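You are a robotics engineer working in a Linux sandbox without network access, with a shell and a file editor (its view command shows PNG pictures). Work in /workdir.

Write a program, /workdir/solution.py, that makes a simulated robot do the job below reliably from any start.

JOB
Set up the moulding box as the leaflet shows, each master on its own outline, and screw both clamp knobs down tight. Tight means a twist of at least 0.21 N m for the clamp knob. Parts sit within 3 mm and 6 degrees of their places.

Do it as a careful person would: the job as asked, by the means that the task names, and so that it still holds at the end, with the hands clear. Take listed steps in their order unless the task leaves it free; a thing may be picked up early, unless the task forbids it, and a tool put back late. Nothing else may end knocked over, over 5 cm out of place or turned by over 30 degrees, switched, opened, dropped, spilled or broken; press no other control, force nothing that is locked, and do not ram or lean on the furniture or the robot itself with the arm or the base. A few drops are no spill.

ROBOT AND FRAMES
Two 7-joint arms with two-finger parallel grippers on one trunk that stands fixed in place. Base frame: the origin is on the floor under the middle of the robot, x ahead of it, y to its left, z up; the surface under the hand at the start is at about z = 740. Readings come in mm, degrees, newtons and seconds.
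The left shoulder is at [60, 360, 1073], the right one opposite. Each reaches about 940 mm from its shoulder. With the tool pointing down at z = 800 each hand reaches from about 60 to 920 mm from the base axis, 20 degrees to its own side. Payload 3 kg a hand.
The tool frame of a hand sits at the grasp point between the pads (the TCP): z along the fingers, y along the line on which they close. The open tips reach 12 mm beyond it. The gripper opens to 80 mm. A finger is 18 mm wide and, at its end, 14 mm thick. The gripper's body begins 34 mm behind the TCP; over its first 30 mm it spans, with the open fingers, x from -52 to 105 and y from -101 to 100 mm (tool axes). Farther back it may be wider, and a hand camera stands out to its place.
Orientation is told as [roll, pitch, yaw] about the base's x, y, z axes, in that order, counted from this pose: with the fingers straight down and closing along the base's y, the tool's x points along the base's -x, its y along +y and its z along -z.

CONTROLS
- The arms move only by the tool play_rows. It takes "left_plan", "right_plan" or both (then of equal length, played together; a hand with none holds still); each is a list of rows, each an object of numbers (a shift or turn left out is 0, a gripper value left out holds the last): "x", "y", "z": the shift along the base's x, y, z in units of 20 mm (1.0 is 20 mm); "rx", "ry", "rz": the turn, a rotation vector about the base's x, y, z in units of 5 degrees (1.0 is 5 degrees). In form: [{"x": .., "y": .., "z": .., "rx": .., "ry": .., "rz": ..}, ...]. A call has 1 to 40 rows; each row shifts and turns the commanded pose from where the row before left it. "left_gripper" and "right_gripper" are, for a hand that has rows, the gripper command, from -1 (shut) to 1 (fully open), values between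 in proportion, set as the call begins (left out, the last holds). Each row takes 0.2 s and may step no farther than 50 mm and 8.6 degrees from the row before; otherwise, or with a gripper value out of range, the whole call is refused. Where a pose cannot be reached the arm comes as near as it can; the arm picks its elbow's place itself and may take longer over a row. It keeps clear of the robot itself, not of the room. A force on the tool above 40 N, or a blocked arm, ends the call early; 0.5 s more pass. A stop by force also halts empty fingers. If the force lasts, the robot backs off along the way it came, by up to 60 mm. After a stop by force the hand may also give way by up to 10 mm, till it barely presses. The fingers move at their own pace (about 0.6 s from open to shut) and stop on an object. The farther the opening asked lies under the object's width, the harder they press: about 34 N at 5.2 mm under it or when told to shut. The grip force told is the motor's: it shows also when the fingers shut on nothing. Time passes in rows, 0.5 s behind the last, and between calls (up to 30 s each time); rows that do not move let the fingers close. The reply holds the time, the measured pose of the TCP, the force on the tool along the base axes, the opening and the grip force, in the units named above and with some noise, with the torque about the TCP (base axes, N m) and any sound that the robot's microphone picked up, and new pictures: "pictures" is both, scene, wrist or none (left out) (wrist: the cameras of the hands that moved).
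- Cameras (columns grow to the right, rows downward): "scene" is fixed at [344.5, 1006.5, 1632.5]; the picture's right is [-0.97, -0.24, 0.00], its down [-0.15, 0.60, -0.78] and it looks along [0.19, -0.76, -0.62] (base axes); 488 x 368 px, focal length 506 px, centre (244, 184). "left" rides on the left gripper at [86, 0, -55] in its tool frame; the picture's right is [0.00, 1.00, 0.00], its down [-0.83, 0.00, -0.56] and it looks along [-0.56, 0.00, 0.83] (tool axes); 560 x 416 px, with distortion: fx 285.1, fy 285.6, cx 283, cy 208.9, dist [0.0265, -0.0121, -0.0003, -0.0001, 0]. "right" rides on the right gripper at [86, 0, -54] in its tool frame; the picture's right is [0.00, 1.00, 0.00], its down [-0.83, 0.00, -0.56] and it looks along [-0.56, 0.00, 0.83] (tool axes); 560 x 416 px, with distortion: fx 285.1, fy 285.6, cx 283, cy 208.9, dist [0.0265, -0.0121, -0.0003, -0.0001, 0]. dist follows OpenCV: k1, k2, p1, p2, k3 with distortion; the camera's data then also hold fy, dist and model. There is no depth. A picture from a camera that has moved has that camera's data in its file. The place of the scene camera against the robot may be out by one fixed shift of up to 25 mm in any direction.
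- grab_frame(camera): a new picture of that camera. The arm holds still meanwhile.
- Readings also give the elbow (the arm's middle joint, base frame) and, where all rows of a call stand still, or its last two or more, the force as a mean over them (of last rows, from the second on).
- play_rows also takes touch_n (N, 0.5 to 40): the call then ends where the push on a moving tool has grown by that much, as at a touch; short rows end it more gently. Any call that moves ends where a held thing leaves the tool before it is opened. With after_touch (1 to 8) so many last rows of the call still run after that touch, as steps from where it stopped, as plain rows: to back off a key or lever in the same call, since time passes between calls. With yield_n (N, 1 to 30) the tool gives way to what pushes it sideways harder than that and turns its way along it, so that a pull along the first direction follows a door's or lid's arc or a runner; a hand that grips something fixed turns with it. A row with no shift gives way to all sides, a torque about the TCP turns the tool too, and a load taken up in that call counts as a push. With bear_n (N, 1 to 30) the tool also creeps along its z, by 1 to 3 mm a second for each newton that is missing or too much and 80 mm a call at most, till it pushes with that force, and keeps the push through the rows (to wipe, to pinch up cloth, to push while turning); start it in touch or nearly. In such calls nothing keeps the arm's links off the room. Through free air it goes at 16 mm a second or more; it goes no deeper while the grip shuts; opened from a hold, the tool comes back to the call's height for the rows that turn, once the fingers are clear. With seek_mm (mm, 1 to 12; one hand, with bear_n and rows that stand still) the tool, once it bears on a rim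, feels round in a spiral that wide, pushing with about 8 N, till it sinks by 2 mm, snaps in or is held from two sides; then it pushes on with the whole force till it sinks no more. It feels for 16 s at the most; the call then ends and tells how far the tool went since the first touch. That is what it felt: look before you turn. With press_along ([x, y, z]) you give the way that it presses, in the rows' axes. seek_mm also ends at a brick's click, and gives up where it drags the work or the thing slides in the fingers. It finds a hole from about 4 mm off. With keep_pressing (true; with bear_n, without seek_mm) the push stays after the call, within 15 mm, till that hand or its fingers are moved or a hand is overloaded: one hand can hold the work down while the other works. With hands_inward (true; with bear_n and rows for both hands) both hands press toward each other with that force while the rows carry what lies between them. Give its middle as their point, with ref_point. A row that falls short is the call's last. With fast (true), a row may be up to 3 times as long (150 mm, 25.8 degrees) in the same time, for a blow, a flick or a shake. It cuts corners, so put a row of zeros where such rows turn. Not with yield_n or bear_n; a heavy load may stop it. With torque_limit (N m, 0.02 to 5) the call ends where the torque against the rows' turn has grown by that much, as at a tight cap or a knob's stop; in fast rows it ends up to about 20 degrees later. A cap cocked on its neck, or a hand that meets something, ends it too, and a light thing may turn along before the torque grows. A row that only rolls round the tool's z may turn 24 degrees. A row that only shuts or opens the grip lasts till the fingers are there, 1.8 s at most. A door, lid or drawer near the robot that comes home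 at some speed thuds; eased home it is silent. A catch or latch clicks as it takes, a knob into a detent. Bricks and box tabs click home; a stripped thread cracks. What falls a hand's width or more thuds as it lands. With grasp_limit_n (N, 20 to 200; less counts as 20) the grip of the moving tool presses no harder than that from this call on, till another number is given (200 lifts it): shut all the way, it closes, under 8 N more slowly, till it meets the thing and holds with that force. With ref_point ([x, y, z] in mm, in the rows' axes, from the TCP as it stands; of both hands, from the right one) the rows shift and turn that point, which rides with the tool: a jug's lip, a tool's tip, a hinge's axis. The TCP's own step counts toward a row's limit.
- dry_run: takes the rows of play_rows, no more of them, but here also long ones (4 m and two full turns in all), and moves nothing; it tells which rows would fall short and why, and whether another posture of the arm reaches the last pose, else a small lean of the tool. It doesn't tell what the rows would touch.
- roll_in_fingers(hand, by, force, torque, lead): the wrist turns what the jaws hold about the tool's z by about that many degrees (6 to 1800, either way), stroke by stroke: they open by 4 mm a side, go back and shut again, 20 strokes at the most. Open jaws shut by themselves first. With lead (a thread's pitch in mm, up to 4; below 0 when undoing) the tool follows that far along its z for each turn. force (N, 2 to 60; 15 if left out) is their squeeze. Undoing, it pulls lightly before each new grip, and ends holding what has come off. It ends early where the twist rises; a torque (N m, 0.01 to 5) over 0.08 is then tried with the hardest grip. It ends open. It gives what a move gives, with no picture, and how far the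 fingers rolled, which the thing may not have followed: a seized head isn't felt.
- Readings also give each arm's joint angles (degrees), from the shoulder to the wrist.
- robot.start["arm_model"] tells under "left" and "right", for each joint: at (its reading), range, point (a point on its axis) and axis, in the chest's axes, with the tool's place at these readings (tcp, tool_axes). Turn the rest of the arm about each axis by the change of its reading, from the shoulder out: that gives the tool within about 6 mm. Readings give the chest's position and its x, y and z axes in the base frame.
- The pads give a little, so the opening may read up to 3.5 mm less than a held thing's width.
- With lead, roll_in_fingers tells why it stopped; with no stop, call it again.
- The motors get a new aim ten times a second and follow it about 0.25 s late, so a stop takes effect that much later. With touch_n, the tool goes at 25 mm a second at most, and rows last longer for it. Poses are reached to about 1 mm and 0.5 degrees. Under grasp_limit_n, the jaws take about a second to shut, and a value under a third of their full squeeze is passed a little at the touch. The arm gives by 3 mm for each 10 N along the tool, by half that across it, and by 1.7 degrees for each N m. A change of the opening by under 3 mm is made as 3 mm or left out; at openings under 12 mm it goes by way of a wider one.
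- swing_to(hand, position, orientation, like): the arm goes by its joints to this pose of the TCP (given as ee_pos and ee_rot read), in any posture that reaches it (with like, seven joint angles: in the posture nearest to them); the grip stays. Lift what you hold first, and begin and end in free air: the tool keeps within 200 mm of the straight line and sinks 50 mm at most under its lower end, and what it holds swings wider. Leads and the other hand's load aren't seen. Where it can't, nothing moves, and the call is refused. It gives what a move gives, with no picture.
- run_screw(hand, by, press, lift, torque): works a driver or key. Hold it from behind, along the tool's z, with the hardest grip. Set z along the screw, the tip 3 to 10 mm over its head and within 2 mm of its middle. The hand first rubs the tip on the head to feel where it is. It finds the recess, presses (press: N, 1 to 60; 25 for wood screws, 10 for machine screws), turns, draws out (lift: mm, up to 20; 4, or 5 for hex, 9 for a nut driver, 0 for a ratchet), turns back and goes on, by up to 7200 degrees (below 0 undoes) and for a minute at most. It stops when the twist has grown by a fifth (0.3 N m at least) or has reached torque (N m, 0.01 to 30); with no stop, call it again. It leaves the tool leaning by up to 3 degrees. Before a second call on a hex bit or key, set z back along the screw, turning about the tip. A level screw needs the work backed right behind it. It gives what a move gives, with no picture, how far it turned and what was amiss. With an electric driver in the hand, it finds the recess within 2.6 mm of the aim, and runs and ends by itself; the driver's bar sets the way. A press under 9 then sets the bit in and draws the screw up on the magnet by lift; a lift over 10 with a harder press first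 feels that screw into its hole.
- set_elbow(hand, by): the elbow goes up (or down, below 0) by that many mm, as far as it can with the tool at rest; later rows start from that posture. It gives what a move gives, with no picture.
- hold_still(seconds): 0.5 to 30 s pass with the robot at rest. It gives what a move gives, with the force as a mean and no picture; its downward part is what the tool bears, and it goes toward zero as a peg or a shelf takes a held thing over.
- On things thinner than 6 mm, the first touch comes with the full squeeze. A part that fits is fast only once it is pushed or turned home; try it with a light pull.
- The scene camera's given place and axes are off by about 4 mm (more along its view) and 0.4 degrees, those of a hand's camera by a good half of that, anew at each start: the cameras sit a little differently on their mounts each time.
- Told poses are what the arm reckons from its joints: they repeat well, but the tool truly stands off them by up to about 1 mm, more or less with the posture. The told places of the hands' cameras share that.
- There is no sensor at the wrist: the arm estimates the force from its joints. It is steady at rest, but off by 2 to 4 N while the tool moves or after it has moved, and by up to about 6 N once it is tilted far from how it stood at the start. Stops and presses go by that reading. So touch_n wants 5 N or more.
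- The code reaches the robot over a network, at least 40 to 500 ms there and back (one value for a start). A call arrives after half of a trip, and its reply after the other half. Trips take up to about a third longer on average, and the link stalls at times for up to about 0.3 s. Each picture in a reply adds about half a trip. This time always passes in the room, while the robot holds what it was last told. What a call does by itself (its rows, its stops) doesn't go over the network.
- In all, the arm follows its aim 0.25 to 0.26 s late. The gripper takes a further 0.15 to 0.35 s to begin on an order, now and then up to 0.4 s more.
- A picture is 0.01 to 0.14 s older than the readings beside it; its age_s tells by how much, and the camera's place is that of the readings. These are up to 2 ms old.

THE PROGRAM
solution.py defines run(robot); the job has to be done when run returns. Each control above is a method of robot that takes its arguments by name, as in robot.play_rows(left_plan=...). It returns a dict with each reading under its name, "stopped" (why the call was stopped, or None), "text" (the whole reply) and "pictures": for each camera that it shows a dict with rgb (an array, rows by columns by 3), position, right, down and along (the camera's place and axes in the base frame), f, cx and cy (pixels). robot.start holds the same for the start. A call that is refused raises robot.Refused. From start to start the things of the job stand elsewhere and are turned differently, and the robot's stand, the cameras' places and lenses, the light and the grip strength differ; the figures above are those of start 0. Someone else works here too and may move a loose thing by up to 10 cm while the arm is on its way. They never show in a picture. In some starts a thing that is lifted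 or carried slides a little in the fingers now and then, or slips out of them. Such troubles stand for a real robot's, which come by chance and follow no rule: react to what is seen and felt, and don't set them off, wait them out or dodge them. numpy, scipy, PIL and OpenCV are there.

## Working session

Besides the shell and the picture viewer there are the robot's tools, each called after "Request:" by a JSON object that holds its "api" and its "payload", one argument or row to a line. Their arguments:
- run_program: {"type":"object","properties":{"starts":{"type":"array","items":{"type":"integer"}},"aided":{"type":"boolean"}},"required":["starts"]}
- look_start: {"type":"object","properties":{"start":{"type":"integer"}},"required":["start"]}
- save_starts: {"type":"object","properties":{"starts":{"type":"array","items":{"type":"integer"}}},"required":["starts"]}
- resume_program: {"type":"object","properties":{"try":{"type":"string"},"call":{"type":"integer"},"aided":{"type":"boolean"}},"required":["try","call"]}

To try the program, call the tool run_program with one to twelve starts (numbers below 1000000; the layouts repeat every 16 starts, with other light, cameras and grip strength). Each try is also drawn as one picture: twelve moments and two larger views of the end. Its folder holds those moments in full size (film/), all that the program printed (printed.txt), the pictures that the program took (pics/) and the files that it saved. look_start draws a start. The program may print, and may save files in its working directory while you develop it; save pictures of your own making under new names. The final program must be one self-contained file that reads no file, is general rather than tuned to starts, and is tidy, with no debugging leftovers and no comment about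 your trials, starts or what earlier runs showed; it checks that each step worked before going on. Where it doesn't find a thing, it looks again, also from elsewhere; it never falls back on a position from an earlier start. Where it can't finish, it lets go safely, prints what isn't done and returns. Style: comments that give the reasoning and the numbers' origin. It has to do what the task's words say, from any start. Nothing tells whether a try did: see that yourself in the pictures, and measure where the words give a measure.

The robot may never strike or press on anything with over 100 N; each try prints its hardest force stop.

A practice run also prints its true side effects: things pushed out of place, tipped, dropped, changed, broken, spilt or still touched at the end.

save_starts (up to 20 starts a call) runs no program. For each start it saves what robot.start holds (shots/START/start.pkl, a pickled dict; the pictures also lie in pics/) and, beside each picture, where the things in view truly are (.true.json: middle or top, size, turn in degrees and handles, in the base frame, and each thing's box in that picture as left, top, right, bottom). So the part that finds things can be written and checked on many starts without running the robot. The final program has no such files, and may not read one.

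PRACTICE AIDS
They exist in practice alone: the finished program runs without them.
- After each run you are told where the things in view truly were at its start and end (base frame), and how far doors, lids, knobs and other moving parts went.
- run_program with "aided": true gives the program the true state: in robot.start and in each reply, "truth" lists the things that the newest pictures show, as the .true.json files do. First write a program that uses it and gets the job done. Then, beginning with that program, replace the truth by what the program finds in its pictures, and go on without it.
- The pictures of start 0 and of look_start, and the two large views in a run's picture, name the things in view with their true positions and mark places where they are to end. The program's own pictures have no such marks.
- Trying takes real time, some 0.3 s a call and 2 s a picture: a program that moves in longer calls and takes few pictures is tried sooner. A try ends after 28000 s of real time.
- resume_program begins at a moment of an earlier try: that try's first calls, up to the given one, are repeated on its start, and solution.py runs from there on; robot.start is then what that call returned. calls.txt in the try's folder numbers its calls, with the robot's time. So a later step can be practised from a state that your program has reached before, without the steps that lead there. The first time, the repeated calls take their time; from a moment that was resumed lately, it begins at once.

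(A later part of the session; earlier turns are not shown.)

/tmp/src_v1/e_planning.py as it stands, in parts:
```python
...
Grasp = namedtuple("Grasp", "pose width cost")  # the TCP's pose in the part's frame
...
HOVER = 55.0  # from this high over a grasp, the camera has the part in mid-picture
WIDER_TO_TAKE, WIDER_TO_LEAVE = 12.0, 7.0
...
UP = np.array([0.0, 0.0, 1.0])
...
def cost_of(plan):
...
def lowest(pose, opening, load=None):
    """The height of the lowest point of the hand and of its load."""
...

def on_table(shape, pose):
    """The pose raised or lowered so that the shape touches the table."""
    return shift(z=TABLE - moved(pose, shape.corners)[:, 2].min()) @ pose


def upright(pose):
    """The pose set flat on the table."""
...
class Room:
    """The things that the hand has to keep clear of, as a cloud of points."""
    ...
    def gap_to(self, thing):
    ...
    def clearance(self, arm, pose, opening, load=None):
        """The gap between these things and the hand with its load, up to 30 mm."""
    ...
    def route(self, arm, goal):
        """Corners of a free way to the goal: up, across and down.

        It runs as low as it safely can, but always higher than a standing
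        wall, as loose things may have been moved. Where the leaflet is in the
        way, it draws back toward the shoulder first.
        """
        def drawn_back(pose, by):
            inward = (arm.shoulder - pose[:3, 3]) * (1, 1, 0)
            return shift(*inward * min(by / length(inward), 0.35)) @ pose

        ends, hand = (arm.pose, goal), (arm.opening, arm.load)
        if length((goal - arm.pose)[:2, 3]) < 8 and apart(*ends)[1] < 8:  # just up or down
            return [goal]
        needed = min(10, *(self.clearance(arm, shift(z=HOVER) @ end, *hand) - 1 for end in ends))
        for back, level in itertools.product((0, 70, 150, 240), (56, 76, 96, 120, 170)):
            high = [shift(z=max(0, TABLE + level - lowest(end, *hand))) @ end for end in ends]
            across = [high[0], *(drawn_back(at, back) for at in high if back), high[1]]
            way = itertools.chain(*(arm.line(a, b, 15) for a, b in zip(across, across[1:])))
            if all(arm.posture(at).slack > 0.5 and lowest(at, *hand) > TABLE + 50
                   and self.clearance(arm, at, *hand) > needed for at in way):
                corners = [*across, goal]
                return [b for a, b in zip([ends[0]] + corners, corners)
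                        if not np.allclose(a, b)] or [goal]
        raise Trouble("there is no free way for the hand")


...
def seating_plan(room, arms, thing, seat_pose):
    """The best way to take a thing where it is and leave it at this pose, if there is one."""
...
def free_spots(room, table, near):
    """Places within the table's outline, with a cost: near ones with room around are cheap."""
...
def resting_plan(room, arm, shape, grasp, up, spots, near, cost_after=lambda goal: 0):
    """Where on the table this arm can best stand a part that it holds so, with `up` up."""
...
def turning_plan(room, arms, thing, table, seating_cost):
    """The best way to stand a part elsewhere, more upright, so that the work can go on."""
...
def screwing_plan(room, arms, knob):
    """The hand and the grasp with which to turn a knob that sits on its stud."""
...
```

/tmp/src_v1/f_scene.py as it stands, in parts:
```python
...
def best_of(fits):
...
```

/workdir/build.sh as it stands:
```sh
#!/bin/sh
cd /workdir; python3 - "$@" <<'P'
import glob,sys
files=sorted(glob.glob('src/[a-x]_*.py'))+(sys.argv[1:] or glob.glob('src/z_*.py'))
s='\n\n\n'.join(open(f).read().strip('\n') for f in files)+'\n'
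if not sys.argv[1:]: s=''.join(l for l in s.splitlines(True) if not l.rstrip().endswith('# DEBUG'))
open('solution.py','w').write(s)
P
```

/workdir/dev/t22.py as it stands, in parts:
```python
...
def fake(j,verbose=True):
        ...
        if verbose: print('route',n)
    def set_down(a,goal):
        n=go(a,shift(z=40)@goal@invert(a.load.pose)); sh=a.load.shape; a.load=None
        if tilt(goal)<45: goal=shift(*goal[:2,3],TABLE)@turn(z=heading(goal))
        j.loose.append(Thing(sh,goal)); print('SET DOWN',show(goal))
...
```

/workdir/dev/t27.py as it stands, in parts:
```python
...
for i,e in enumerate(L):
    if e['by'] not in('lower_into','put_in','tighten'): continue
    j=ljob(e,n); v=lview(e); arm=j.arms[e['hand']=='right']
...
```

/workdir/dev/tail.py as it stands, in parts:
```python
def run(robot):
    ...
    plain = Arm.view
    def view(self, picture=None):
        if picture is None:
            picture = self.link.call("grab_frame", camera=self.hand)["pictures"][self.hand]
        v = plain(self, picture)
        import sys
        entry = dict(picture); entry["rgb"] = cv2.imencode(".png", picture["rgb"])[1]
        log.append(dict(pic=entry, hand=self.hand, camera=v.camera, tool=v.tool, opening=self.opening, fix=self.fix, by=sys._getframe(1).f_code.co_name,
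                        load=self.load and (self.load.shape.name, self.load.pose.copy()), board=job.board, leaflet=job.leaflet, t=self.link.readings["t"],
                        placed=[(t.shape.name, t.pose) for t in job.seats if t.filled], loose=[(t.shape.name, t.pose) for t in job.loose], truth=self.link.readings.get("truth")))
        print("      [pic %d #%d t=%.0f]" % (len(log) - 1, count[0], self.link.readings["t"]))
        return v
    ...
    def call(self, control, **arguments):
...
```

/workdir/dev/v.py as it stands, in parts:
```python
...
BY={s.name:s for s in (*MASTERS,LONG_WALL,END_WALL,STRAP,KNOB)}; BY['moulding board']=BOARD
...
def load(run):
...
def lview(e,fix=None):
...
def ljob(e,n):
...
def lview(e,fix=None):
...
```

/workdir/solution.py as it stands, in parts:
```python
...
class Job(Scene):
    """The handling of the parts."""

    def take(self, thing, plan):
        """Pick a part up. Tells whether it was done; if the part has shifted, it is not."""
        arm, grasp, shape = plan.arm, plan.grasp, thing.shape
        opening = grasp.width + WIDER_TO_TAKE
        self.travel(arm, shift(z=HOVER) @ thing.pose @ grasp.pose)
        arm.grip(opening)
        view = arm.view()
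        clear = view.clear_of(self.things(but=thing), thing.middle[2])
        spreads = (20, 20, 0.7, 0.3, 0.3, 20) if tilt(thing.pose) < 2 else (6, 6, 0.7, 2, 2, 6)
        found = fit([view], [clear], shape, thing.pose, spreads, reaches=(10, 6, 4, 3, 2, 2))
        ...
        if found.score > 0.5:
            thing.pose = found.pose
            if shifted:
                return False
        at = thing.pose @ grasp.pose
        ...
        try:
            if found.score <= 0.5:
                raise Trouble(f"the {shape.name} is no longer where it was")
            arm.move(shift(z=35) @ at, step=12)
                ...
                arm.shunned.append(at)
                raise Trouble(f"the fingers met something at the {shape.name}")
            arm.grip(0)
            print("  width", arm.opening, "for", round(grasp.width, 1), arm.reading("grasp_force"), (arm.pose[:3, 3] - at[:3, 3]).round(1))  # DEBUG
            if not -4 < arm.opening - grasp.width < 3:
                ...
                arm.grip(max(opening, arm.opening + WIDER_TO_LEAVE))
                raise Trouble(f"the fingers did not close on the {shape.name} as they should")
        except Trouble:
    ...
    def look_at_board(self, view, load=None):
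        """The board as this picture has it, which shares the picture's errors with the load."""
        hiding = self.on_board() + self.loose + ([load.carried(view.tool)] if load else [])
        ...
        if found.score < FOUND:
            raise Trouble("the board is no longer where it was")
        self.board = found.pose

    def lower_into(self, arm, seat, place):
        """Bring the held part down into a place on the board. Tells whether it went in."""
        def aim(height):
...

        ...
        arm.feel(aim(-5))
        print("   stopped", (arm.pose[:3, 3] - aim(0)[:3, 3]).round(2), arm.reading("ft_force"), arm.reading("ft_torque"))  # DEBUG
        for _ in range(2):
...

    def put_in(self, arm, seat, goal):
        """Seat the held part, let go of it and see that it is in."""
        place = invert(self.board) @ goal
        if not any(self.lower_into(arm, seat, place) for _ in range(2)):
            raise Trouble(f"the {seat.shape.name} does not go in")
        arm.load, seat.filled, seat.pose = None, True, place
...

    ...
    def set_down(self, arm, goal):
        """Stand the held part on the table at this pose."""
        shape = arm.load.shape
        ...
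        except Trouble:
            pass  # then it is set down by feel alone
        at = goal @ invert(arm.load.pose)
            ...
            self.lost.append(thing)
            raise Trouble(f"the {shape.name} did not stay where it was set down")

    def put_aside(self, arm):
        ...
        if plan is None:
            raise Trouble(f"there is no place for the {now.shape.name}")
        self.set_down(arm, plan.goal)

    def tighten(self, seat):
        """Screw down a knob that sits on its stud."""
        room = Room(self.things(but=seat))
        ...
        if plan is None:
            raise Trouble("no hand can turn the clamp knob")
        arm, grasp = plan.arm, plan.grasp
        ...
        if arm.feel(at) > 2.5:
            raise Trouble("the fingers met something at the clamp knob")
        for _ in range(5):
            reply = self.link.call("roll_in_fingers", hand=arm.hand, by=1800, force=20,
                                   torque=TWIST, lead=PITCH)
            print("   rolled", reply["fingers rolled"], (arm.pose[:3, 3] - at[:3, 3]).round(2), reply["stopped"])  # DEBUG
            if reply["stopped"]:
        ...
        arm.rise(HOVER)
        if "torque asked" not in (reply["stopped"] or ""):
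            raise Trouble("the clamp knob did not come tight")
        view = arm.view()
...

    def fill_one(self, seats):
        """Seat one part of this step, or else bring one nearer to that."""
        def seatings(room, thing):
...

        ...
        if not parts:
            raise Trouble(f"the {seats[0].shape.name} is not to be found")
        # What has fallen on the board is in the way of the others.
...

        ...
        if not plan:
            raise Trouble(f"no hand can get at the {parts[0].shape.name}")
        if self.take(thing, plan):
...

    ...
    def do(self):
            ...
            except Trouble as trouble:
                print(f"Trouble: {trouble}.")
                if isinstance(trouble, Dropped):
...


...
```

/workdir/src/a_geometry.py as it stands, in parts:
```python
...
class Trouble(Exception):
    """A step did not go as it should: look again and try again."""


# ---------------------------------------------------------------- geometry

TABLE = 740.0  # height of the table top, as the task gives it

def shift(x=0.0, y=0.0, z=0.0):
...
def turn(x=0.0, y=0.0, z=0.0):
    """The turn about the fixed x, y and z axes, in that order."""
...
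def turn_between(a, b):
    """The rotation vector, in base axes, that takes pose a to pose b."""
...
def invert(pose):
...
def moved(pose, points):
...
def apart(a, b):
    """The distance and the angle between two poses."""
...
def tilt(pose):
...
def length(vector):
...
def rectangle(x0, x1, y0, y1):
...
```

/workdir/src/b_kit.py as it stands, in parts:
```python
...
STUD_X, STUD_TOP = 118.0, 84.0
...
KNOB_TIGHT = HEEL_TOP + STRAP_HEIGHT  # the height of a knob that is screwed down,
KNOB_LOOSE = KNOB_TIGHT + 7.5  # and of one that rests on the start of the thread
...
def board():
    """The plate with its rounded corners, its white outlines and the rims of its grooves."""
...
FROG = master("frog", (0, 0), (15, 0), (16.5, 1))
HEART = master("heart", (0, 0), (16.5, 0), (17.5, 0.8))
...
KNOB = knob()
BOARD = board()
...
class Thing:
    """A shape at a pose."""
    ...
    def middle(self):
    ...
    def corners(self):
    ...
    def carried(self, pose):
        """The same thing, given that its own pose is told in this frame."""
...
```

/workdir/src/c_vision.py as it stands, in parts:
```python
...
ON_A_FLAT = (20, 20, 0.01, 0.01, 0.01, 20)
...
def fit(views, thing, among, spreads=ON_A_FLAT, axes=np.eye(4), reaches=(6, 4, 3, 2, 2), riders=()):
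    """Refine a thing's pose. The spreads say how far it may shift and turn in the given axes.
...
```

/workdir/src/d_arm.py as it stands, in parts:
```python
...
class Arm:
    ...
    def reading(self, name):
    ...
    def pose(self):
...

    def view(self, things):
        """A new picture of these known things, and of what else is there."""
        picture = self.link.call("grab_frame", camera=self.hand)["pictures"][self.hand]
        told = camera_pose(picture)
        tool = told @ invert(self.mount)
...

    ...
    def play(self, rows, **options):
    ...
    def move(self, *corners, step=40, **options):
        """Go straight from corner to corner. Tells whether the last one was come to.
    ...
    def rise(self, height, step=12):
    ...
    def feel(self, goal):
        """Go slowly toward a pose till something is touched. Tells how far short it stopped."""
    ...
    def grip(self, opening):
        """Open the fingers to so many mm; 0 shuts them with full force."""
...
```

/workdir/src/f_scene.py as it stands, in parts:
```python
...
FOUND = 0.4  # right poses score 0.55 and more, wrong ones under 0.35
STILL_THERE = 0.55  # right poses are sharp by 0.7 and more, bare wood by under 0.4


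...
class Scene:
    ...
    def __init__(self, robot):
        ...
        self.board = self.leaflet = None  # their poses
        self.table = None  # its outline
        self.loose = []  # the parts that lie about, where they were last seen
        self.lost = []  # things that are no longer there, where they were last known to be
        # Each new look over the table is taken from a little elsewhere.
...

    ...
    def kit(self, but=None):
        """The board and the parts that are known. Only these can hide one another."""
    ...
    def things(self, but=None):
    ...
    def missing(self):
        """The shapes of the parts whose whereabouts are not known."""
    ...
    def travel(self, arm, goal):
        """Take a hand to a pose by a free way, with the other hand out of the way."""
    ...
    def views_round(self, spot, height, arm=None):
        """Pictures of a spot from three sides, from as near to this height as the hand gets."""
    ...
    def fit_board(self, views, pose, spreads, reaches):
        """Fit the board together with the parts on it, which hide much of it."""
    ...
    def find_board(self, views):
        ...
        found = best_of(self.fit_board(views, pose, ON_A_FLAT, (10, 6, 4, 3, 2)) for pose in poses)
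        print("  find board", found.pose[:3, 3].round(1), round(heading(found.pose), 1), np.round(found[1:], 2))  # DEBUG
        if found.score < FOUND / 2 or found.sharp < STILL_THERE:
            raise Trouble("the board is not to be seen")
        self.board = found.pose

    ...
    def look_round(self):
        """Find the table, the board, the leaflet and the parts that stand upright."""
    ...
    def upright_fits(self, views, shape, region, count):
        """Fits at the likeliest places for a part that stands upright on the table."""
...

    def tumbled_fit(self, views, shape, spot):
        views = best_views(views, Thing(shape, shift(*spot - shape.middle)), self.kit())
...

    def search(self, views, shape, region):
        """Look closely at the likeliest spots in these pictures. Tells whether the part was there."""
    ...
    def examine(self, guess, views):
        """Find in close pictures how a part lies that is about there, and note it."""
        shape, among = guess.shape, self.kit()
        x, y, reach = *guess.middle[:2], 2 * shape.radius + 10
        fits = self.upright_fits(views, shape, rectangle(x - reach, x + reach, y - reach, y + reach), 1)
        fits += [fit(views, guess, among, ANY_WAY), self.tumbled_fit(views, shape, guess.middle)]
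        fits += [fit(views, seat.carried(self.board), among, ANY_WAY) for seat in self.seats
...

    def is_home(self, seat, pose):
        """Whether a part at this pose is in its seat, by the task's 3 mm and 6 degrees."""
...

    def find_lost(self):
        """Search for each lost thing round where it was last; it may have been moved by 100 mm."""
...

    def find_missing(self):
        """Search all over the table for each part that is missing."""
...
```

```bash
cd /workdir && cat > src/g_job.py <<'P'
# ---------------------------------------------------------------- the job

PITCH = 1.25  # of the studs' M8 thread
THREAD = 6 * 360  # the turn from where a knob rests on the thread to where it meets the strap
TWIST = 0.3  # N m: the 0.21 asked for, and a margin for the arm's estimate of it
PATIENCE = 16  # moves and mishaps that one part may take
AWKWARD = 20  # from this cost of a plan on, it may pay to set the part down and take it anew
# Spreads in the tool's axes for a part that has stayed put in the fingers, and one that has slid.
HELD_FIRM = (0.7, 0.7, 0.7, 0.7, 1, 2)
HELD_SLID = (3, 0.7, 5, 0.7, 6, 2)


class Job(Scene):
    """The handling of the parts."""

    def take(self, thing, plan):
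        """Pick a part up. Tells whether it was done; if the part has shifted, it is not."""
        arm, grasp, shape = plan.arm, plan.grasp, thing.shape
        opening = grasp.width + WIDER_TO_TAKE
        self.travel(arm, shift(z=HOVER) @ thing.pose @ grasp.pose)
        arm.grip(opening)
        spreads = (20, 20, 0.7, 0.3, 0.3, 20) if tilt(thing.pose) < 2 else (6, 6, 0.7, 2, 2, 6)
        views = [arm.view(self.things())]
        found = best_of((fit(views, thing, self.kit(but=thing), spreads, reaches=reaches)
                         for reaches in ((4, 3, 2, 2), (10, 6, 4, 3, 2, 2))), "sharp")
        print("take", shape.name, arm.hand, "cost", round(plan.cost, 1), "lean", round(180 - tilt(thing.pose @ grasp.pose)), (found.pose[:3, 3] - thing.pose[:3, 3]).round(1), turn_between(thing.pose, found.pose).round(1), np.round(found[1:], 2))  # DEBUG
        there = found.sharp > STILL_THERE and found.score > FOUND / 2
        if there:
            shifted = np.greater(apart(found.pose, thing.pose), (8, 8)).any()
            thing.pose = found.pose
            if shifted:
                return False
        at = thing.pose @ grasp.pose
        self.loose.remove(thing)
        try:
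            if not there:
                raise Trouble(f"the {shape.name} is no longer where it was")
            arm.move(shift(z=35) @ at, step=12)
            if arm.feel(at) > 2.5:
                arm.shunned.append(at)
                raise Trouble(f"the fingers met something at the {shape.name}")
            arm.grip(0)
            print("  width", arm.opening, "for", round(grasp.width, 1), arm.reading("grasp_force"), (arm.pose[:3, 3] - at[:3, 3]).round(1))  # DEBUG
            if not -4 < arm.opening - grasp.width < 3:
                arm.shunned.append(at)
                arm.grip(max(opening, arm.opening + WIDER_TO_LEAVE))
                raise Trouble(f"the fingers did not close on the {shape.name} as they should")
        except Trouble:
            self.lost.append(thing)
            arm.rise(HOVER)
            raise
        # The pads have drawn the part to the middle between them.
        held = invert(arm.pose) @ thing.pose
        arm.load = Thing(shape, shift(y=-(held @ grasp.pose)[1, 3]) @ held)
        arm.rise(30, step=10)
        return True

    def look_at_load(self, arm, view):
        """See how the part sits in the fingers now. Tells whether it has slid."""
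        def fit_from(slide, spreads, reaches):
            held = arm.load.carried(view.tool @ slide)
            return fit([view], held, self.kit(), spreads, view.tool, reaches)

        firm = fit_from(np.eye(4), HELD_FIRM, (6, 4, 3, 2, 2))
        slid = best_of((fit_from(slide, HELD_SLID, (12, 8, 5, 3, 2, 2))
                        for slide in (np.eye(4), shift(z=5), turn(y=8), turn(y=-8))), "sharp")
        for name, one in (("firm", firm), ("slid", slid)):  # DEBUG
            change = invert(view.tool) @ one.pose  # DEBUG
            print("  ", name, (moved(change, arm.load.shape.middle) - arm.load.middle).round(1), turn_between(arm.load.pose, change).round(1), np.round(one[1:], 2), arm.opening)  # DEBUG
        found = slid if slid.sharp > firm.sharp + 0.12 else firm
        return invert(view.tool) @ found.pose, found is slid

    def look_at_board(self, view):
        """The board as this picture has it, which shares the picture's errors with the load."""
        # Its many parallel edges may be mistaken for each other, so a few starts are tried.
        found = best_of((self.fit_board([view], self.board @ shift(x), (3, 3, 0.5, 0.01, 0.01, 1),
                                        (8, 5, 3, 2, 2)) for x in (0, -3, 3)), "sharp")
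        print("   board", (found.pose[:3, 3] - self.board[:3, 3]).round(2), turn_between(self.board, found.pose).round(2), np.round(found[1:], 2))  # DEBUG
        if found.sharp < STILL_THERE:
            self.lost.append(Thing(BOARD, self.board))
            raise Trouble("the board is no longer where it was")
        self.board = found.pose

    def lower_into(self, arm, seat, place):
        """Bring the held part down into a place on the board. Tells whether it went in."""
        def aim(height):
            return shift(z=height) @ self.board @ place @ invert(held)

        # A first look from over the studs, a second from as low as they hide nothing.
        held, over_studs = arm.load.pose, STUD_TOP + 6 + sag(seat.shape) - place[2, 3]
        for height in (max(over_studs, seat.entry + 30), max(seat.entry + 12, 42)):
            self.travel(arm, aim(height))
            view = arm.view(self.things())
            held, has_slid = self.look_at_load(arm, view)
            if has_slid:
                arm.load.pose = held
            self.look_at_board(view)
            if has_slid and not (arm.reaches(aim(0)) and Room(self.things()).clearance(
                    arm, aim(1), arm.opening + WIDER_TO_LEAVE) > 0):
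                raise Trouble(f"the {seat.shape.name} sits askew in the fingers")
        arm.move(aim(seat.entry + 12), step=12)
        arm.move(aim(seat.entry + 4), step=3)
        print("   off aim", (arm.pose[:3, 3] - aim(seat.entry + 4)[:3, 3]).round(2), turn_between(aim(0), arm.pose).round(2))  # DEBUG
        # What misses its key, groove or stud stays 4 mm high or more.
        arm.feel(aim(-5))
        print("   stopped", (arm.pose[:3, 3] - aim(0)[:3, 3]).round(2), arm.reading("ft_force"), arm.reading("ft_torque"))  # DEBUG
        for _ in range(2):
            if arm.pose[2, 3] - aim(0)[2, 3] > 3:
                arm.play([{}] * 5, bear_n=10, seek_mm=4, press_along=[0, 0, -1])
                print("   SEEK", (arm.pose[:3, 3] - aim(0)[:3, 3]).round(2), self.link.readings["stopped"])  # DEBUG
        return arm.pose[2, 3] - aim(0)[2, 3] <= 3

    def put_in(self, arm, seat, goal):
        """Seat the held part, let go of it and see that it is in."""
        place = invert(self.board) @ goal
        if not any(self.lower_into(arm, seat, place) for _ in range(2)):
            raise Trouble(f"the {seat.shape.name} does not go in")
        arm.load, seat.filled, seat.pose = None, True, place
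        arm.grip(arm.opening + WIDER_TO_LEAVE + 1)
        arm.rise(HOVER)
        view = arm.view(self.things())
        self.look_at_board(view)
        if not self.sits([view], seat):
            self.inspect([seat], self.views_round(seat.carried(self.board).middle, 110, arm))

    def sits(self, views, seat):
        """Whether these pictures show a seat's part in it."""
        want = seat.carried(self.board)
        yaws = (0, 20, 40) if seat.shape is KNOB else (0,)
        found = best_of((fit(views, Thing(seat.shape, want.pose @ turn(z=yaw)), self.kit(but=seat),
                             (2, 2, 1, 1.5, 1.5, 10 if seat.shape is KNOB else 3))
                         for yaw in yaws), "sharp")
        print("   placed", seat.shape.name, (moved(found.pose, seat.shape.middle) - want.middle).round(2), turn_between(want.pose, found.pose).round(1), np.round(found[1:], 2))  # DEBUG
        return found.sharp > STILL_THERE - 0.1 and self.is_home(seat, found.pose)

    def inspect(self, seats, views):
        """Count as lost each of these seats' parts that the pictures do not show in place."""
        self.board = self.fit_board(views, self.board, ON_A_FLAT, (6, 4, 3, 2)).pose
        amiss = [seat for seat in seats if not self.sits(views, seat)]
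        for seat in amiss:
            seat.filled = False
            self.lost.append(seat.carried(self.board))
        if amiss:
            raise Trouble(f"the {amiss[0].shape.name} is not in its place")

    def set_down(self, arm, goal):
        """Stand the held part on the table at this pose."""
        shape = arm.load.shape
        self.travel(arm, shift(z=40) @ goal @ invert(arm.load.pose))
        arm.load.pose = self.look_at_load(arm, arm.view(self.things()))[0]
        at = goal @ invert(arm.load.pose)
        arm.move(shift(z=max(20, TABLE + 20 - lowest(at, arm.opening))) @ at, step=8)
        arm.feel(shift(z=-20) @ at)
        thing, arm.load = arm.load.carried(arm.pose), None
        print("  set down", shape.name, thing.middle.round(1), (arm.pose[:3, 3] - at[:3, 3]).round(1), "tilt", round(tilt(thing.pose)))  # DEBUG
        self.loose.append(thing)
        arm.grip(arm.opening + WIDER_TO_TAKE)
        arm.rise(max(HOVER, thing.corners[:, 2].max() + 25 - lowest(arm.pose, arm.opening)))
        if tilt(thing.pose) < 4:
            thing.pose = upright(thing.pose)
            return
        views = self.views_round(thing.middle, 80 + shape.radius)
        self.loose.remove(thing)
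        if not self.examine(thing, views):
            self.lost.append(thing)
            raise Trouble(f"the {shape.name} did not stay where it was set down")

    def put_aside(self, arm):
        """Set down, as it is and anywhere, a part that could not be seated."""
        room, grasp = Room(self.things()), Grasp(invert(arm.load.pose), arm.opening, 0)
        now = arm.load.carried(arm.pose)
        spots = free_spots(room, self.table, now.middle)
        for up in [UP] * bool(tilt(now.pose) < 30) + [now.pose[2, :3]]:
            plan = resting_plan(room, arm, now.shape, grasp, up, spots, arm.pose)
            if plan:
                return self.set_down(arm, plan.goal)
        raise Trouble(f"there is no place for the {now.shape.name}")

    def tighten(self, seat):
        """Screw down a knob that sits on its stud."""
        plan = screwing_plan(Room(self.things(but=seat)), self.arms, seat.carried(self.board))
        if plan is None:
            raise Trouble("no hand can turn the clamp knob")
        arm, grasp = plan.arm, plan.grasp
        self.travel(arm, shift(z=HOVER) @ self.board @ seat.pose @ grasp.pose)
        arm.grip(grasp.width + WIDER_TO_TAKE)
        self.look_at_board(arm.view(self.things()))
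        at = self.board @ seat.pose @ grasp.pose
        arm.move(shift(z=30) @ at, step=12)
        if arm.feel(at) > 2.5:
            arm.rise(HOVER)
            raise Trouble("the fingers met something at the clamp knob")
        # Two turns to spare; with more, the fingers would follow the thread down into the strap.
        turned, stop = 0.0, ""
        while turned < THREAD + 720 - 6 and not stop:
            reply = self.link.call("roll_in_fingers", hand=arm.hand, force=20, torque=TWIST,
                                   by=min(1800, THREAD + 720 - turned), lead=PITCH)
            turned, stop = turned + max(abs(reply["fingers rolled"]), 6), reply["stopped"] or ""
            print("   rolled", reply["fingers rolled"], (arm.pose[:3, 3] - at[:3, 3]).round(2), reply["stopped"])  # DEBUG
        seat.turned += turned
        seat.pose[2, 3] = max(KNOB_TIGHT, KNOB_LOOSE - seat.turned * PITCH / 360)
        arm.rise(HOVER)
        if "torque asked" not in stop or seat.turned < THREAD / 2:
            self.inspect([seat], self.views_round(seat.carried(self.board).middle, 110, arm))
            raise Trouble("the clamp knob did not come tight")
        seat.pose[2, 3], seat.tight = KNOB_TIGHT, True

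    def fill_one(self, seats):
        """Seat one part of this step, or else bring one nearer to that."""
        def seatings(room, thing):
            return {seat: seating_plan(room, self.arms, thing, self.board @ seat.pose)
                    for seat in seats if seat.shape is thing.shape and tilt(thing.pose) < 25}

        def at_hand():
            return [thing for thing in self.loose if any(thing.shape is seat.shape for seat in seats)]

        if not at_hand():
            self.find_missing()
            if not at_hand():
                raise NotFound(f"the {seats[0].shape.name} is not to be found")
            return
        # What has fallen on the board is in the way of the others.
        plate = Room([Thing(BOARD, self.board)])
        parts = [thing for thing in at_hand() if plate.gap_to(thing) < 4] or at_hand()
        rooms = {thing: Room(self.things(but=thing)) for thing in parts}
        plans = {(thing, seat): plan for thing in parts
                 for seat, plan in seatings(rooms[thing], thing).items()}

        def cost_with_twin(pair):
            twin = [cost_of(plan) for (thing, seat), plan in plans.items()
                    if thing is not pair[0] and seat is not pair[1] and thing.shape is pair[0].shape]
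            return cost_of(plans[pair]) + 0.9 * min([*twin, 2 * AWKWARD])

        thing, seat = min(plans, key=cost_with_twin, default=(None, None))
        plan = plans.get((thing, seat))
        if cost_of(plan) > AWKWARD:
            for part, room in rooms.items():
                detour = turning_plan(room, self.arms, part, self.table, lambda stood, room=room: min(
                    map(cost_of, seatings(room, stood).values())))
                print("  detour", part.shape.name, round(cost_of(detour), 1), "direct", round(cost_of(plan), 1))  # DEBUG
                if cost_of(detour) < cost_of(plan):
                    thing, seat, plan = part, None, detour
                    break
        if not plan:
            self.loose.remove(parts[0])
            self.lost.append(parts[0])  # perhaps it lies otherwise than it seemed to
            raise NotFound(f"no hand can get at the {parts[0].shape.name}")
        if self.take(thing, plan):
            if seat:
                self.put_in(plan.arm, seat, plan.goal)
            else:
                self.set_down(plan.arm, plan.goal)

    def undone(self):
        return [seat for seat in self.seats if not (seat.filled and seat.tight)]

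    def advance(self):
        """Do the next thing that is to be done. Tells whether all is done and seen to be."""
        holder = next((arm for arm in self.arms if arm.load), None)
        step = next((step for step in self.steps if set(step) & set(self.undone())), [])
        unscrewed = [seat for seat in step if seat.filled and not seat.tight]
        if not self.surveyed:
            self.look_round()
        elif any(thing.shape is BOARD for thing in self.lost):
            self.find_board_again(holder)
        elif holder:
            self.put_aside(holder)
        elif self.lost:
            self.find_lost()
        elif unscrewed:
            self.tighten(unscrewed[0])
        elif step:
            self.fill_one([seat for seat in step if not seat.filled])
        else:
            self.inspect(self.seats, self.views_round(self.board[:3, 3], 210))
            return True
        return False

    def clear_away(self):
        """Set down what a hand still holds, and take both hands clear of the work."""
        for arm in self.arms:
            try:
                if arm.load:
                    self.put_aside(arm)
                self.travel(arm, arm.home)
            except Trouble as trouble:
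                print(f"Trouble: {trouble}.")

    def do(self):
        fewest, patience, done = len(self.seats), PATIENCE, False
        while not done and patience > 0:
            patience -= 1
            try:
                done = self.advance()
            except Trouble as trouble:
                print(f"Trouble: {trouble}.")
                if isinstance(trouble, Dropped):
                    self.lost.append(trouble.thing)
                if isinstance(trouble, NotFound):
                    patience -= PATIENCE // 4
            if len(self.undone()) < fewest:
                fewest, patience = len(self.undone()), PATIENCE
        self.clear_away()
        for seat in self.undone():
            print(f"Not done: one {seat.shape.name} is not {'tight' if seat.filled else 'in place'}.")
P
python3 - <<'P'
p='/workdir/src/f_scene.py'; s=open(p).read()
a=s.index('    def find_lost(self):'); b=s.index('    def find_missing(self):')
s=s[:a]+'''    def find_board_again(self, arm):
        self.find_board(self.views_round(self.board[:3, 3], 260, arm))
        self.lost = [thing for thing in self.lost if thing.shape is not BOARD]

    def find_lost(self):
        """Search for a lost part round where it was last; it may have been moved by 100 mm."""
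        thing = self.lost.pop()
        if thing.shape in self.missing():
            x, y, reach = *thing.middle[:2], 110 + thing.shape.radius
            region = np.clip(rectangle(x - reach, x + reach, y - reach, y + reach),
                             self.table.min(0), self.table.max(0))
            if not self.search(self.views_round(np.array([x, y, TABLE]), 230), thing.shape, region):
                self.find_missing()

'''+s[b:]
s=s.replace('''        self.table = None  # its outline
''','''        self.table = None  # its outline
        self.surveyed = False
''')
s=s.replace('''np.round(found[1:], 2))  # DEBUG

    def clears_for''','''np.round(found[1:], 2))  # DEBUG
        self.surveyed = True

    def clears_for''')
open(p,'w').write(s)
p='/workdir/src/a_geometry.py'; s=open(p).read()
s=s.replace('''    """A step did not go as it should: look again and try again."""
''','''    """A step did not go as it should: look again and try again."""


class NotFound(Trouble):
    """A search or a plan came to nothing, which is seldom better the next time."""
''')
open(p,'w').write(s)
p='/workdir/src/e_planning.py'; s=open(p).read()
s=s.replace('''def on_table(shape, pose):''','''def sag(shape):
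    """How far a slide in the fingers, of some 4 mm and 8 degrees, lowers a part's far end."""
    return 4 + 0.14 * shape.radius


def on_table(shape, pose):''')
s=s.replace('''        ends, hand = (arm.pose, goal), (arm.opening, arm.load)
''','''        ends = (arm.pose, goal)
        hand = (arm.opening, arm.load and arm.load.carried(shift(z=sag(arm.load.shape) - 5)))
''')
open(p,'w').write(s)

p='/workdir/dev/tail.py'; s=open(p).read()
s=s.replace('''    def view(self, picture=None):
        if picture is None:
            picture = self.link.call("grab_frame", camera=self.hand)["pictures"][self.hand]
        v = plain(self, picture)
''','''    def view(self, things):
        v = plain(self, things)
        picture = self.link.readings["pictures"][self.hand]
''')
open(p,'w').write(s)
P
./build.sh dev/tail.py
cat > dev/t28.py <<'P'
# take / load / sits on a log
from v import *
np.set_printoptions(suppress=True,linewidth=200,legacy="1.25")
for run in sys.argv[1:]:
  L=load(run); n=int(run.split('_')[1]); prev=set()
  for i,e in enumerate(L):
    j=ljob(e,n); v=lview(e); arm=j.arms[e['hand']=='right']
    if e['by'] in('lower_into','set_down'):
        arm.load=Thing(BY[e['load'][0]],e['load'][1]); print(i,e['load'][0]); j.look_at_load(arm,v)
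    if e['by']=='put_in':
        j.look_at_board(v)
        for s in j.seats:
            if s.filled and j.seats.index(s) not in prev: print(i,end=' '); j.sits([v],s); prev.add(j.seats.index(s))
    if e['by']=='take' and not e['load']:
        t=min(j.loose,key=lambda t:length(t.middle-v.tool[:3,3]))
        f=fit([v],t,j.kit(but=t),reaches=(10,6,4,3,2,2)); g=[fit([v],Thing(t.shape,shift(x,y)@t.pose),j.kit(but=t),reaches=(10,6,4,3,2,2)) for x,y in((35,0),(0,35),(-35,0),(0,-35))]
        print(i,'take',t.shape.name,np.round(f[1:],2),'off',[(round(a.sharp,2),round(a.score,2)) for a in g])
P
cd dev; python3 t28.py 12_6
```

```text
10 take butterfly master [  0.86   0.86 369.66] off [(0.16, 0.0), (0.32, 0.02), (0.27, 0.0), (0.18, 0.0)]
12 butterfly master
   firm [-1.5 -0.3  0. ] [0.1 2.3 0.1] [  0.82   0.82 218.96] 79.9
   slid [-2.2 -0.3  0.6] [-0.1  1.8 -0.1] [  0.84   0.84 219.34] 79.9
13 butterfly master
   firm [-1.4 -0.6 -0.3] [0.  1.9 1.4] [  0.82   0.81 217.87] 79.9
   slid [-1.5 -0.6 -0.2] [0.1 2.1 1.4] [  0.83   0.82 219.27] 79.9
   board [-0.26 -0.11 -0.57] [ 0.   -0.   -0.02] [   0.87    0.7  2516.57]
14    placed butterfly master [-0.41  0.67  0.29] [-0.8  0.6 -0.1] [  0.9    0.9  367.36]
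15 take heart master [  0.93   0.93 388.81] off [(0.15, 0.0), (0.1, 0.01), (0.31, 0.0), (0.12, 0.02)]
17 heart master
   firm [1.8 0.6 1.6] [ 0.2  0.1 -1.7] [  0.47   0.34 298.54] 79.9
   slid [1.5 0.4 3. ] [ 0.1  7.5 -1.8] [  0.89   0.88 280.21] 79.9
18 heart master
   firm [-0.  -0.1  0. ] [-0.2 -0.2 -0.7] [  0.91   0.91 281.92] 79.9
   slid [-0.  -0.1  0. ] [-0.2 -0.1 -0.7] [  0.91   0.91 283.4 ] 79.9
   board [-0.34  0.75 -0.03] [-0.   -0.01 -0.06] [   0.81    0.69 4050.43]
19    placed heart master [-0.05 -0.13  0.42] [-0.5  0.4  0.6] [  0.91   0.91 379.95]
20 take frog master [  0.84   0.84 356.99] off [(0.13, 0.0), (0.16, 0.0), (0.11, 0.02), (0.26, 0.0)]
22 frog master
   firm [-1.3 -0.3  0.2] [-0.2  1.8  1.5] [  0.71   0.71 229.63] 79.9
   slid [-0.3 -0.2 -0.8] [-0.4  4.6  1.7] [  0.74   0.73 226.89] 79.9
23 frog master
   firm [-0.8 -0.1 -0.6] [-0.1  0.5  0.8] [  0.62   0.57 231.62] 79.9
   slid [-1.8 -0.4  0.9] [-0.2  5.6  2.5] [  0.7    0.67 224.86] 79.9
   board [-0.33  0.34 -0.02] [-0.   -0.   -0.13] [   0.89    0.7  2663.86]
24    placed frog master [ 0.59 -1.02 -0.4 ] [-0.5  0.5 -1.3] [  0.9    0.83 357.34]
25 take long wall [  0.97   0.97 805.9 ] off [(0.16, 0.0), (0.2, 0.09), (0.05, 0.0), (0.8, 0.78)]
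27 long wall
   firm [-0.7 -0.3  0.5] [0.2 0.2 0.3] [  0.84   0.7  662.89] 79.9
   slid [-0.7 -0.3  0.5] [0.2 0.2 0.3] [  0.84   0.7  670.27] 79.9
28 long wall
   firm [-0.7 -0.3  0.5] [0.1 0.3 0.3] [  0.85   0.77 668.69] 79.9
   slid [-0.7 -0.3  0.6] [0.1 0.3 0.3] [  0.85   0.77 673.7 ] 79.9
   board [ 0.29 -0.26 -0.39] [-0.    0.   -0.11] [   0.8     0.7  3247.81]
29    placed long wall [ 0.03 -0.08  0.89] [ 0.3  0.2 -0. ] [  0.95   0.94 778.03]
30 take long wall [  0.94   0.94 815.77] off [(0.04, 0.0), (0.79, 0.79), (0.03, 0.0), (0.78, 0.75)]
32 long wall
   firm [-0.3 -0.   0.1] [ 0.   0.4 -0.3] [  0.82   0.7  646.24] 79.9
   slid [-0.3 -0.   0.2] [ 0.   0.4 -0.3] [  0.82   0.7  647.52] 79.9
33 long wall
   firm [-0.3  0.   0.1] [ 0.   0.4 -0.3] [  0.89   0.63 643.98] 79.9
   slid [-0.3 -0.   0.2] [ 0.   0.5 -0.3] [  0.89   0.63 644.07] 79.9
   board [ 0.24  0.51 -0.07] [ 0.   -0.   -0.21] [   0.84    0.74 3250.33]
34    placed long wall [-0.15 -0.08  1.35] [ 0.4  0.1 -0.1] [  0.97   0.96 784.18]
35 take end wall [  0.94   0.9  471.33] off [(0.18, 0.0), (0.26, 0.0), (0.05, 0.0), (0.14, 0.02)]
37 end wall
   firm [-0.  -0.1  0. ] [ 0.   0.2 -0. ] [  0.92   0.92 301.81] 79.9
   slid [ 0.  -0.1  0.2] [ 0.  1. -0.] [  0.92   0.92 297.89] 79.9
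38 end wall
   firm [-0.  -0.1 -0.3] [-0.1  0.2  0.1] [  0.86   0.86 296.55] 79.9
   slid [-0.2 -0.2  0.2] [-0.   0.8  0.2] [  0.89   0.89 298.11] 79.9
   board [-1.86  0.26  0.19] [-0.   -0.    0.35] [   0.89    0.79 2945.58]
39    placed end wall [ 0.39  0.11 -0.24] [0.  0.3 0.1] [  0.88   0.88 415.8 ]
40 take end wall [  0.93   0.92 525.04] off [(0.22, 0.0), (0.38, 0.0), (0.09, 0.0), (0.43, 0.0)]
42 end wall
   firm [-0.4 -0.  -0.5] [0.  0.2 0. ] [  0.96   0.96 551.51] 79.9
   slid [-0.4 -0.  -0.5] [0.  0.2 0. ] [  0.96   0.96 551.62] 79.9
43 end wall
   firm [-0.4 -0.  -0.5] [0.  0.2 0. ] [  0.95   0.95 550.67] 79.9
   slid [-0.4 -0.  -0.5] [0.  0.2 0. ] [  0.95   0.95 550.96] 79.9
   board [ 0.95  0.85 -0.11] [-0.   -0.    0.24] [   0.8     0.76 3111.45]
44    placed end wall [ 0.02  0.04 -0.44] [-0.1  0.6 -0.3] [  0.87   0.87 522.9 ]
45 take clamp strap [  0.95   0.95 389.5 ] off [(0.06, 0.01), (0.19, 0.0), (0.11, 0.0), (0.25, 0.0)]
47 clamp strap
   firm [-0.3 -0.2 -0.1] [0.1 0.  0.2] [  0.93   0.93 320.11] 79.9
   slid [-0.4 -0.2  0. ] [ 0.1 -0.   0.3] [  0.94   0.94 325.95] 79.9
48 clamp strap
   firm [-0.1 -0.1 -0.3] [-0.1  0.1  0.2] [  0.92   0.92 297.11] 79.9
   slid [-0.  -0.1 -0.3] [-0.1  0.1  0.2] [  0.93   0.93 318.81] 79.9
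   board [-0.1   0.62 -0.19] [-0.    0.   -0.08] [   0.88    0.81 2509.38]
49    placed clamp strap [0.32 0.46 0.91] [0.9 0.4 0.5] [  0.93   0.93 385.2 ]
50 take clamp strap [  0.95   0.95 384.97] off [(0.19, 0.01), (0.25, 0.0), (0.15, 0.03), (0.17, 0.0)]
52 clamp strap
   firm [-0.3 -1.3 -0.7] [ 0.2 -0.5 -0.1] [  0.88   0.88 308.33] 79.9
   slid [-0.3 -1.3 -0.8] [ 0.2 -0.4 -0.1] [  0.89   0.89 304.39] 79.9
53 clamp strap
   firm [ 0.3 -1.3 -1.2] [-0.  -0.2  0.1] [  0.92   0.92 328.97] 79.9
   slid [ 0.6 -1.3 -1.4] [0.1 0.1 0.1] [  0.92   0.92 344.65] 79.9
   board [ 0.28 -0.53 -0.1 ] [ 0.   -0.   -0.32] [   0.8     0.73 2467.04]
54    placed clamp strap [-0.15 -0.32  0.73] [-0.6  0.2  0.2] [  0.93   0.93 383.18]
55 take clamp knob [  0.93   0.91 292.5 ] off [(0.2, 0.0), (0.15, 0.0), (0.17, 0.0), (0.15, 0.0)]
57 clamp knob
   firm [-0.8 -1.1 -0.4] [ 0.1  0.6 -0.1] [  0.75   0.44 195.76] 79.9
   slid [-1.7 -1.   0.2] [ 0.  -0.2 -0.4] [  0.76   0.46 199.59] 79.9
58 clamp knob
   firm [-0.7 -1.  -0.4] [0.1 0.3 1. ] [  0.6    0.37 199.92] 79.9
   slid [-2.3 -0.8  0.7] [ 0.1 -1.6  0.7] [  0.59   0.37 196.61] 79.9
   board [-0.08 -0.45 -0.33] [-0.    0.   -0.14] [   0.83    0.75 2461.28]
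59    placed clamp knob [-0.13 -0.3   0.04] [-0.5  0.3  0.3] [  0.82   0.57 305.08]
62 take clamp knob [  0.92   0.81 294.32] off [(0.2, 0.0), (0.16, 0.0), (0.16, 0.0), (0.19, 0.0)]
64 clamp knob
   firm [-1.  -1.2  0. ] [ 0.1  1.2 -0. ] [  0.9    0.24 203.91] 79.9
   slid [-1.9 -1.2  0.7] [ 0.1  0.3 -0.1] [  0.9    0.28 205.24] 79.9
65 take clamp knob [  0.9    0.73 293.31] off [(0.16, 0.0), (0.11, 0.0), (0.14, 0.0), (0.22, 0.0)]
67 clamp knob
   firm [-0.8 -0.1  0. ] [-0.   1.   0.4] [  0.81   0.39 199.98] 79.9
   slid [-0.6 -0.1 -0.2] [-0.1  1.9  0.3] [  0.82   0.41 204.51] 79.9
68 clamp knob
   firm [-0.7 -0.1  0. ] [-0.   1.   0.1] [  0.84   0.5  204.03] 79.9
   slid [-1.1 -0.1  0.2] [-0.1  1.  -0.1] [  0.85   0.5  201.94] 79.9
   board [-0.53  3.82 -0.25] [-0.    0.   -0.09] [   0.88    0.81 2312.57]
69    placed clamp knob [-0.23  0.07  0.13] [ 0.4 -0.2  0.3] [  0.81   0.59 301.79]
```

```bash
cd /workdir && python3 - <<'P'
p='/workdir/src/g_job.py'; s=open(p).read()
a=s.index('        spreads = (20, 20, 0.7, 0.3, 0.3, 20) if tilt'); b=s.index('        try:\n            if not there:')
s=s[:a]+'''        views = [arm.view(self.things())]
        self.loose.remove(thing)
        found = self.find_again(views, thing)
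        print("take", shape.name, arm.hand, "cost", round(plan.cost, 1), "lean", round(180 - tilt(thing.pose @ grasp.pose)), (found.pose[:3, 3] - thing.pose[:3, 3]).round(1), turn_between(thing.pose, found.pose).round(1), np.round(found[1:], 2))  # DEBUG
        there = found.sharp > STILL_THERE and found.score > FOUND / 2
        if there:
            shifted = np.greater(apart(found.pose, thing.pose), (8, 8)).any()
            thing.pose = found.pose
            if shifted:
                self.loose.append(thing)
                return False
        at = thing.pose @ grasp.pose
'''+s[b:]
open(p,'w').write(s)
p='/workdir/src/f_scene.py'; s=open(p).read()
s=s.replace('''    def tumbled_fit(self''','''    def round_about(self, thing, reach):
        """The part of the table within so far of a thing."""
        x, y, reach = *thing.middle[:2], reach + thing.shape.radius
        return np.clip(rectangle(x - reach, x + reach, y - reach, y + reach),
                       self.table.min(0) - 20, self.table.max(0) + 20)

    def find_again(self, views, thing):
        """Where a close picture has a part that was known to be here."""
        standing = tilt(thing.pose) < 2
        spreads = (20, 20, 0.7, 0.3, 0.3, 20) if standing else (6, 6, 0.7, 2, 2, 6)
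        found = best_of((fit(views, thing, self.kit(), spreads, reaches=reaches)
                         for reaches in ((4, 3, 2, 2), (10, 6, 4, 3, 2, 2))), "sharp")
        if standing and found.sharp < 0.9:  # a wall that was pushed lengthwise still fits fairly
            other = best_of(self.upright_fits(views, thing.shape, self.round_about(thing, PUSH), 2))
            if other.sharp > found.sharp + 0.06 and other.score > 0.6:
                return other
        return found

    def tumbled_fit(self''')
s=s.replace('''        x, y, reach = *guess.middle[:2], 2 * shape.radius + 10
        fits = self.upright_fits(views, shape, rectangle(x - reach, x + reach, y - reach, y + reach), 1)
''','''        fits = self.upright_fits(views, shape, self.round_about(guess, shape.radius), 1)
''')
a=s.index('    def find_lost(self):'); b=s.index('    def find_missing(self):')
s=s[:a]+'''    def find_lost(self):
        """Search for a lost part, first round where it was last."""
        thing = self.lost.pop()
        if thing.shape in self.missing():
            views = self.views_round(np.r_[thing.middle[:2], TABLE], 230)
            if not self.search(views, thing.shape, self.round_about(thing, PUSH)):
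                self.find_missing()

'''+s[b:]
s=s.replace('''STILL_THERE = 0.55  # right poses are sharp by 0.7 and more, bare wood by under 0.4
''','''STILL_THERE = 0.55  # right poses are sharp by 0.7 and more, bare wood by under 0.45
PUSH = 110  # the task warns that someone may move a loose thing by 100 mm
''')
open(p,'w').write(s)
P
./build.sh dev/tail.py
cat > dev/t29.py <<'P'
# examine on logged close views: t29.py RUN a b shape x y z
from v import *
np.set_printoptions(suppress=True,linewidth=200,legacy="1.25")
cases=[('11_1',19,22,KNOB),('11_1',26,29,HEART),('11_1',33,36,FROG),('11_4',26,28,None),('11_4',32,35,None),('10',26,35,HEART)]
ims=[]
for run,a,b,shape in cases:
    L=load(run); print(run,a,b,[ (i,L[i]['by']) for i in range(a,b+1)])
    T=[t for t in (L[b]['truth'] or []) if t['name'] in BY and t.get('tilt',0)>20]; print(T)
P
cd dev; python3 t29.py
```

```text
11_1 19 22 [(19, 'do'), (20, 'do'), (21, 'do'), (22, 'do')]
[{'name': 'clamp knob', 'centre': [505.0, -293.0, 756.0], 'size': [32.0, 32.0, 17.0], 'yaw': -72.0, 'tilt': 90, 'foot_top_z': [735.0, 777.0]}]
11_1 26 29 [(26, 'do'), (27, 'do'), (28, 'do'), (29, 'do')]
[{'name': 'heart master', 'centre': [491.0, -197.0, 757.0], 'size': [44.0, 36.0, 19.0], 'yaw': -31.0, 'tilt': 90, 'foot_top_z': [739.0, 776.0]}, {'name': 'clamp knob', 'centre': [505.0, -293.0, 756.0], 'size': [32.0, 32.0, 17.0], 'yaw': -72.0, 'tilt': 90, 'foot_top_z': [735.0, 777.0]}]
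11_1 33 36 [(33, 'do'), (34, 'do'), (35, 'do'), (36, 'do')]
[{'name': 'frog master', 'centre': [704.0, -246.0, 749.0], 'size': [44.0, 33.0, 18.0], 'yaw': -174.0, 'tilt': 180, 'foot_top_z': [740.0, 758.0]}, {'name': 'heart master', 'centre': [491.0, -197.0, 757.0], 'size': [44.0, 36.0, 19.0], 'yaw': -31.0, 'tilt': 90, 'foot_top_z': [739.0, 776.0]}, {'name': 'clamp knob', 'centre': [505.0, -293.0, 756.0], 'size': [32.0, 32.0, 17.0], 'yaw': -72.0, 'tilt': 90, 'foot_top_z': [735.0, 777.0]}]
11_4 26 28 [(26, 'do'), (27, 'do'), (28, 'do')]
[{'name': 'heart master', 'centre': [748.0, -167.0, 754.0], 'size': [44.0, 36.0, 19.0], 'yaw': -178.0, 'tilt': 90, 'foot_top_z': [726.0, 782.0]}]
11_4 32 35 [(32, 'do'), (33, 'do'), (34, 'do'), (35, 'do')]
[{'name': 'frog master', 'centre': [614.0, -191.0, 749.0], 'size': [44.0, 33.0, 18.0], 'yaw': 47.0, 'tilt': 180, 'foot_top_z': [740.0, 758.0]}, {'name': 'heart master', 'centre': [748.0, -167.0, 754.0], 'size': [44.0, 36.0, 19.0], 'yaw': -178.0, 'tilt': 90, 'foot_top_z': [726.0, 782.0]}]
10 26 35 [(26, 'overview'), (27, 'overview'), (28, 'overview'), (29, 'overview'), (30, 'take'), (31, 'overview'), (32, 'overview'), (33, 'overview'), (34, 'overview'), (35, 'take')]
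[{'name': 'heart master', 'centre': [518.0, 9.0, 754.0], 'size': [44.0, 36.0, 19.0], 'yaw': 125.0, 'tilt': 90, 'foot_top_z': [726.0, 782.0]}]
```

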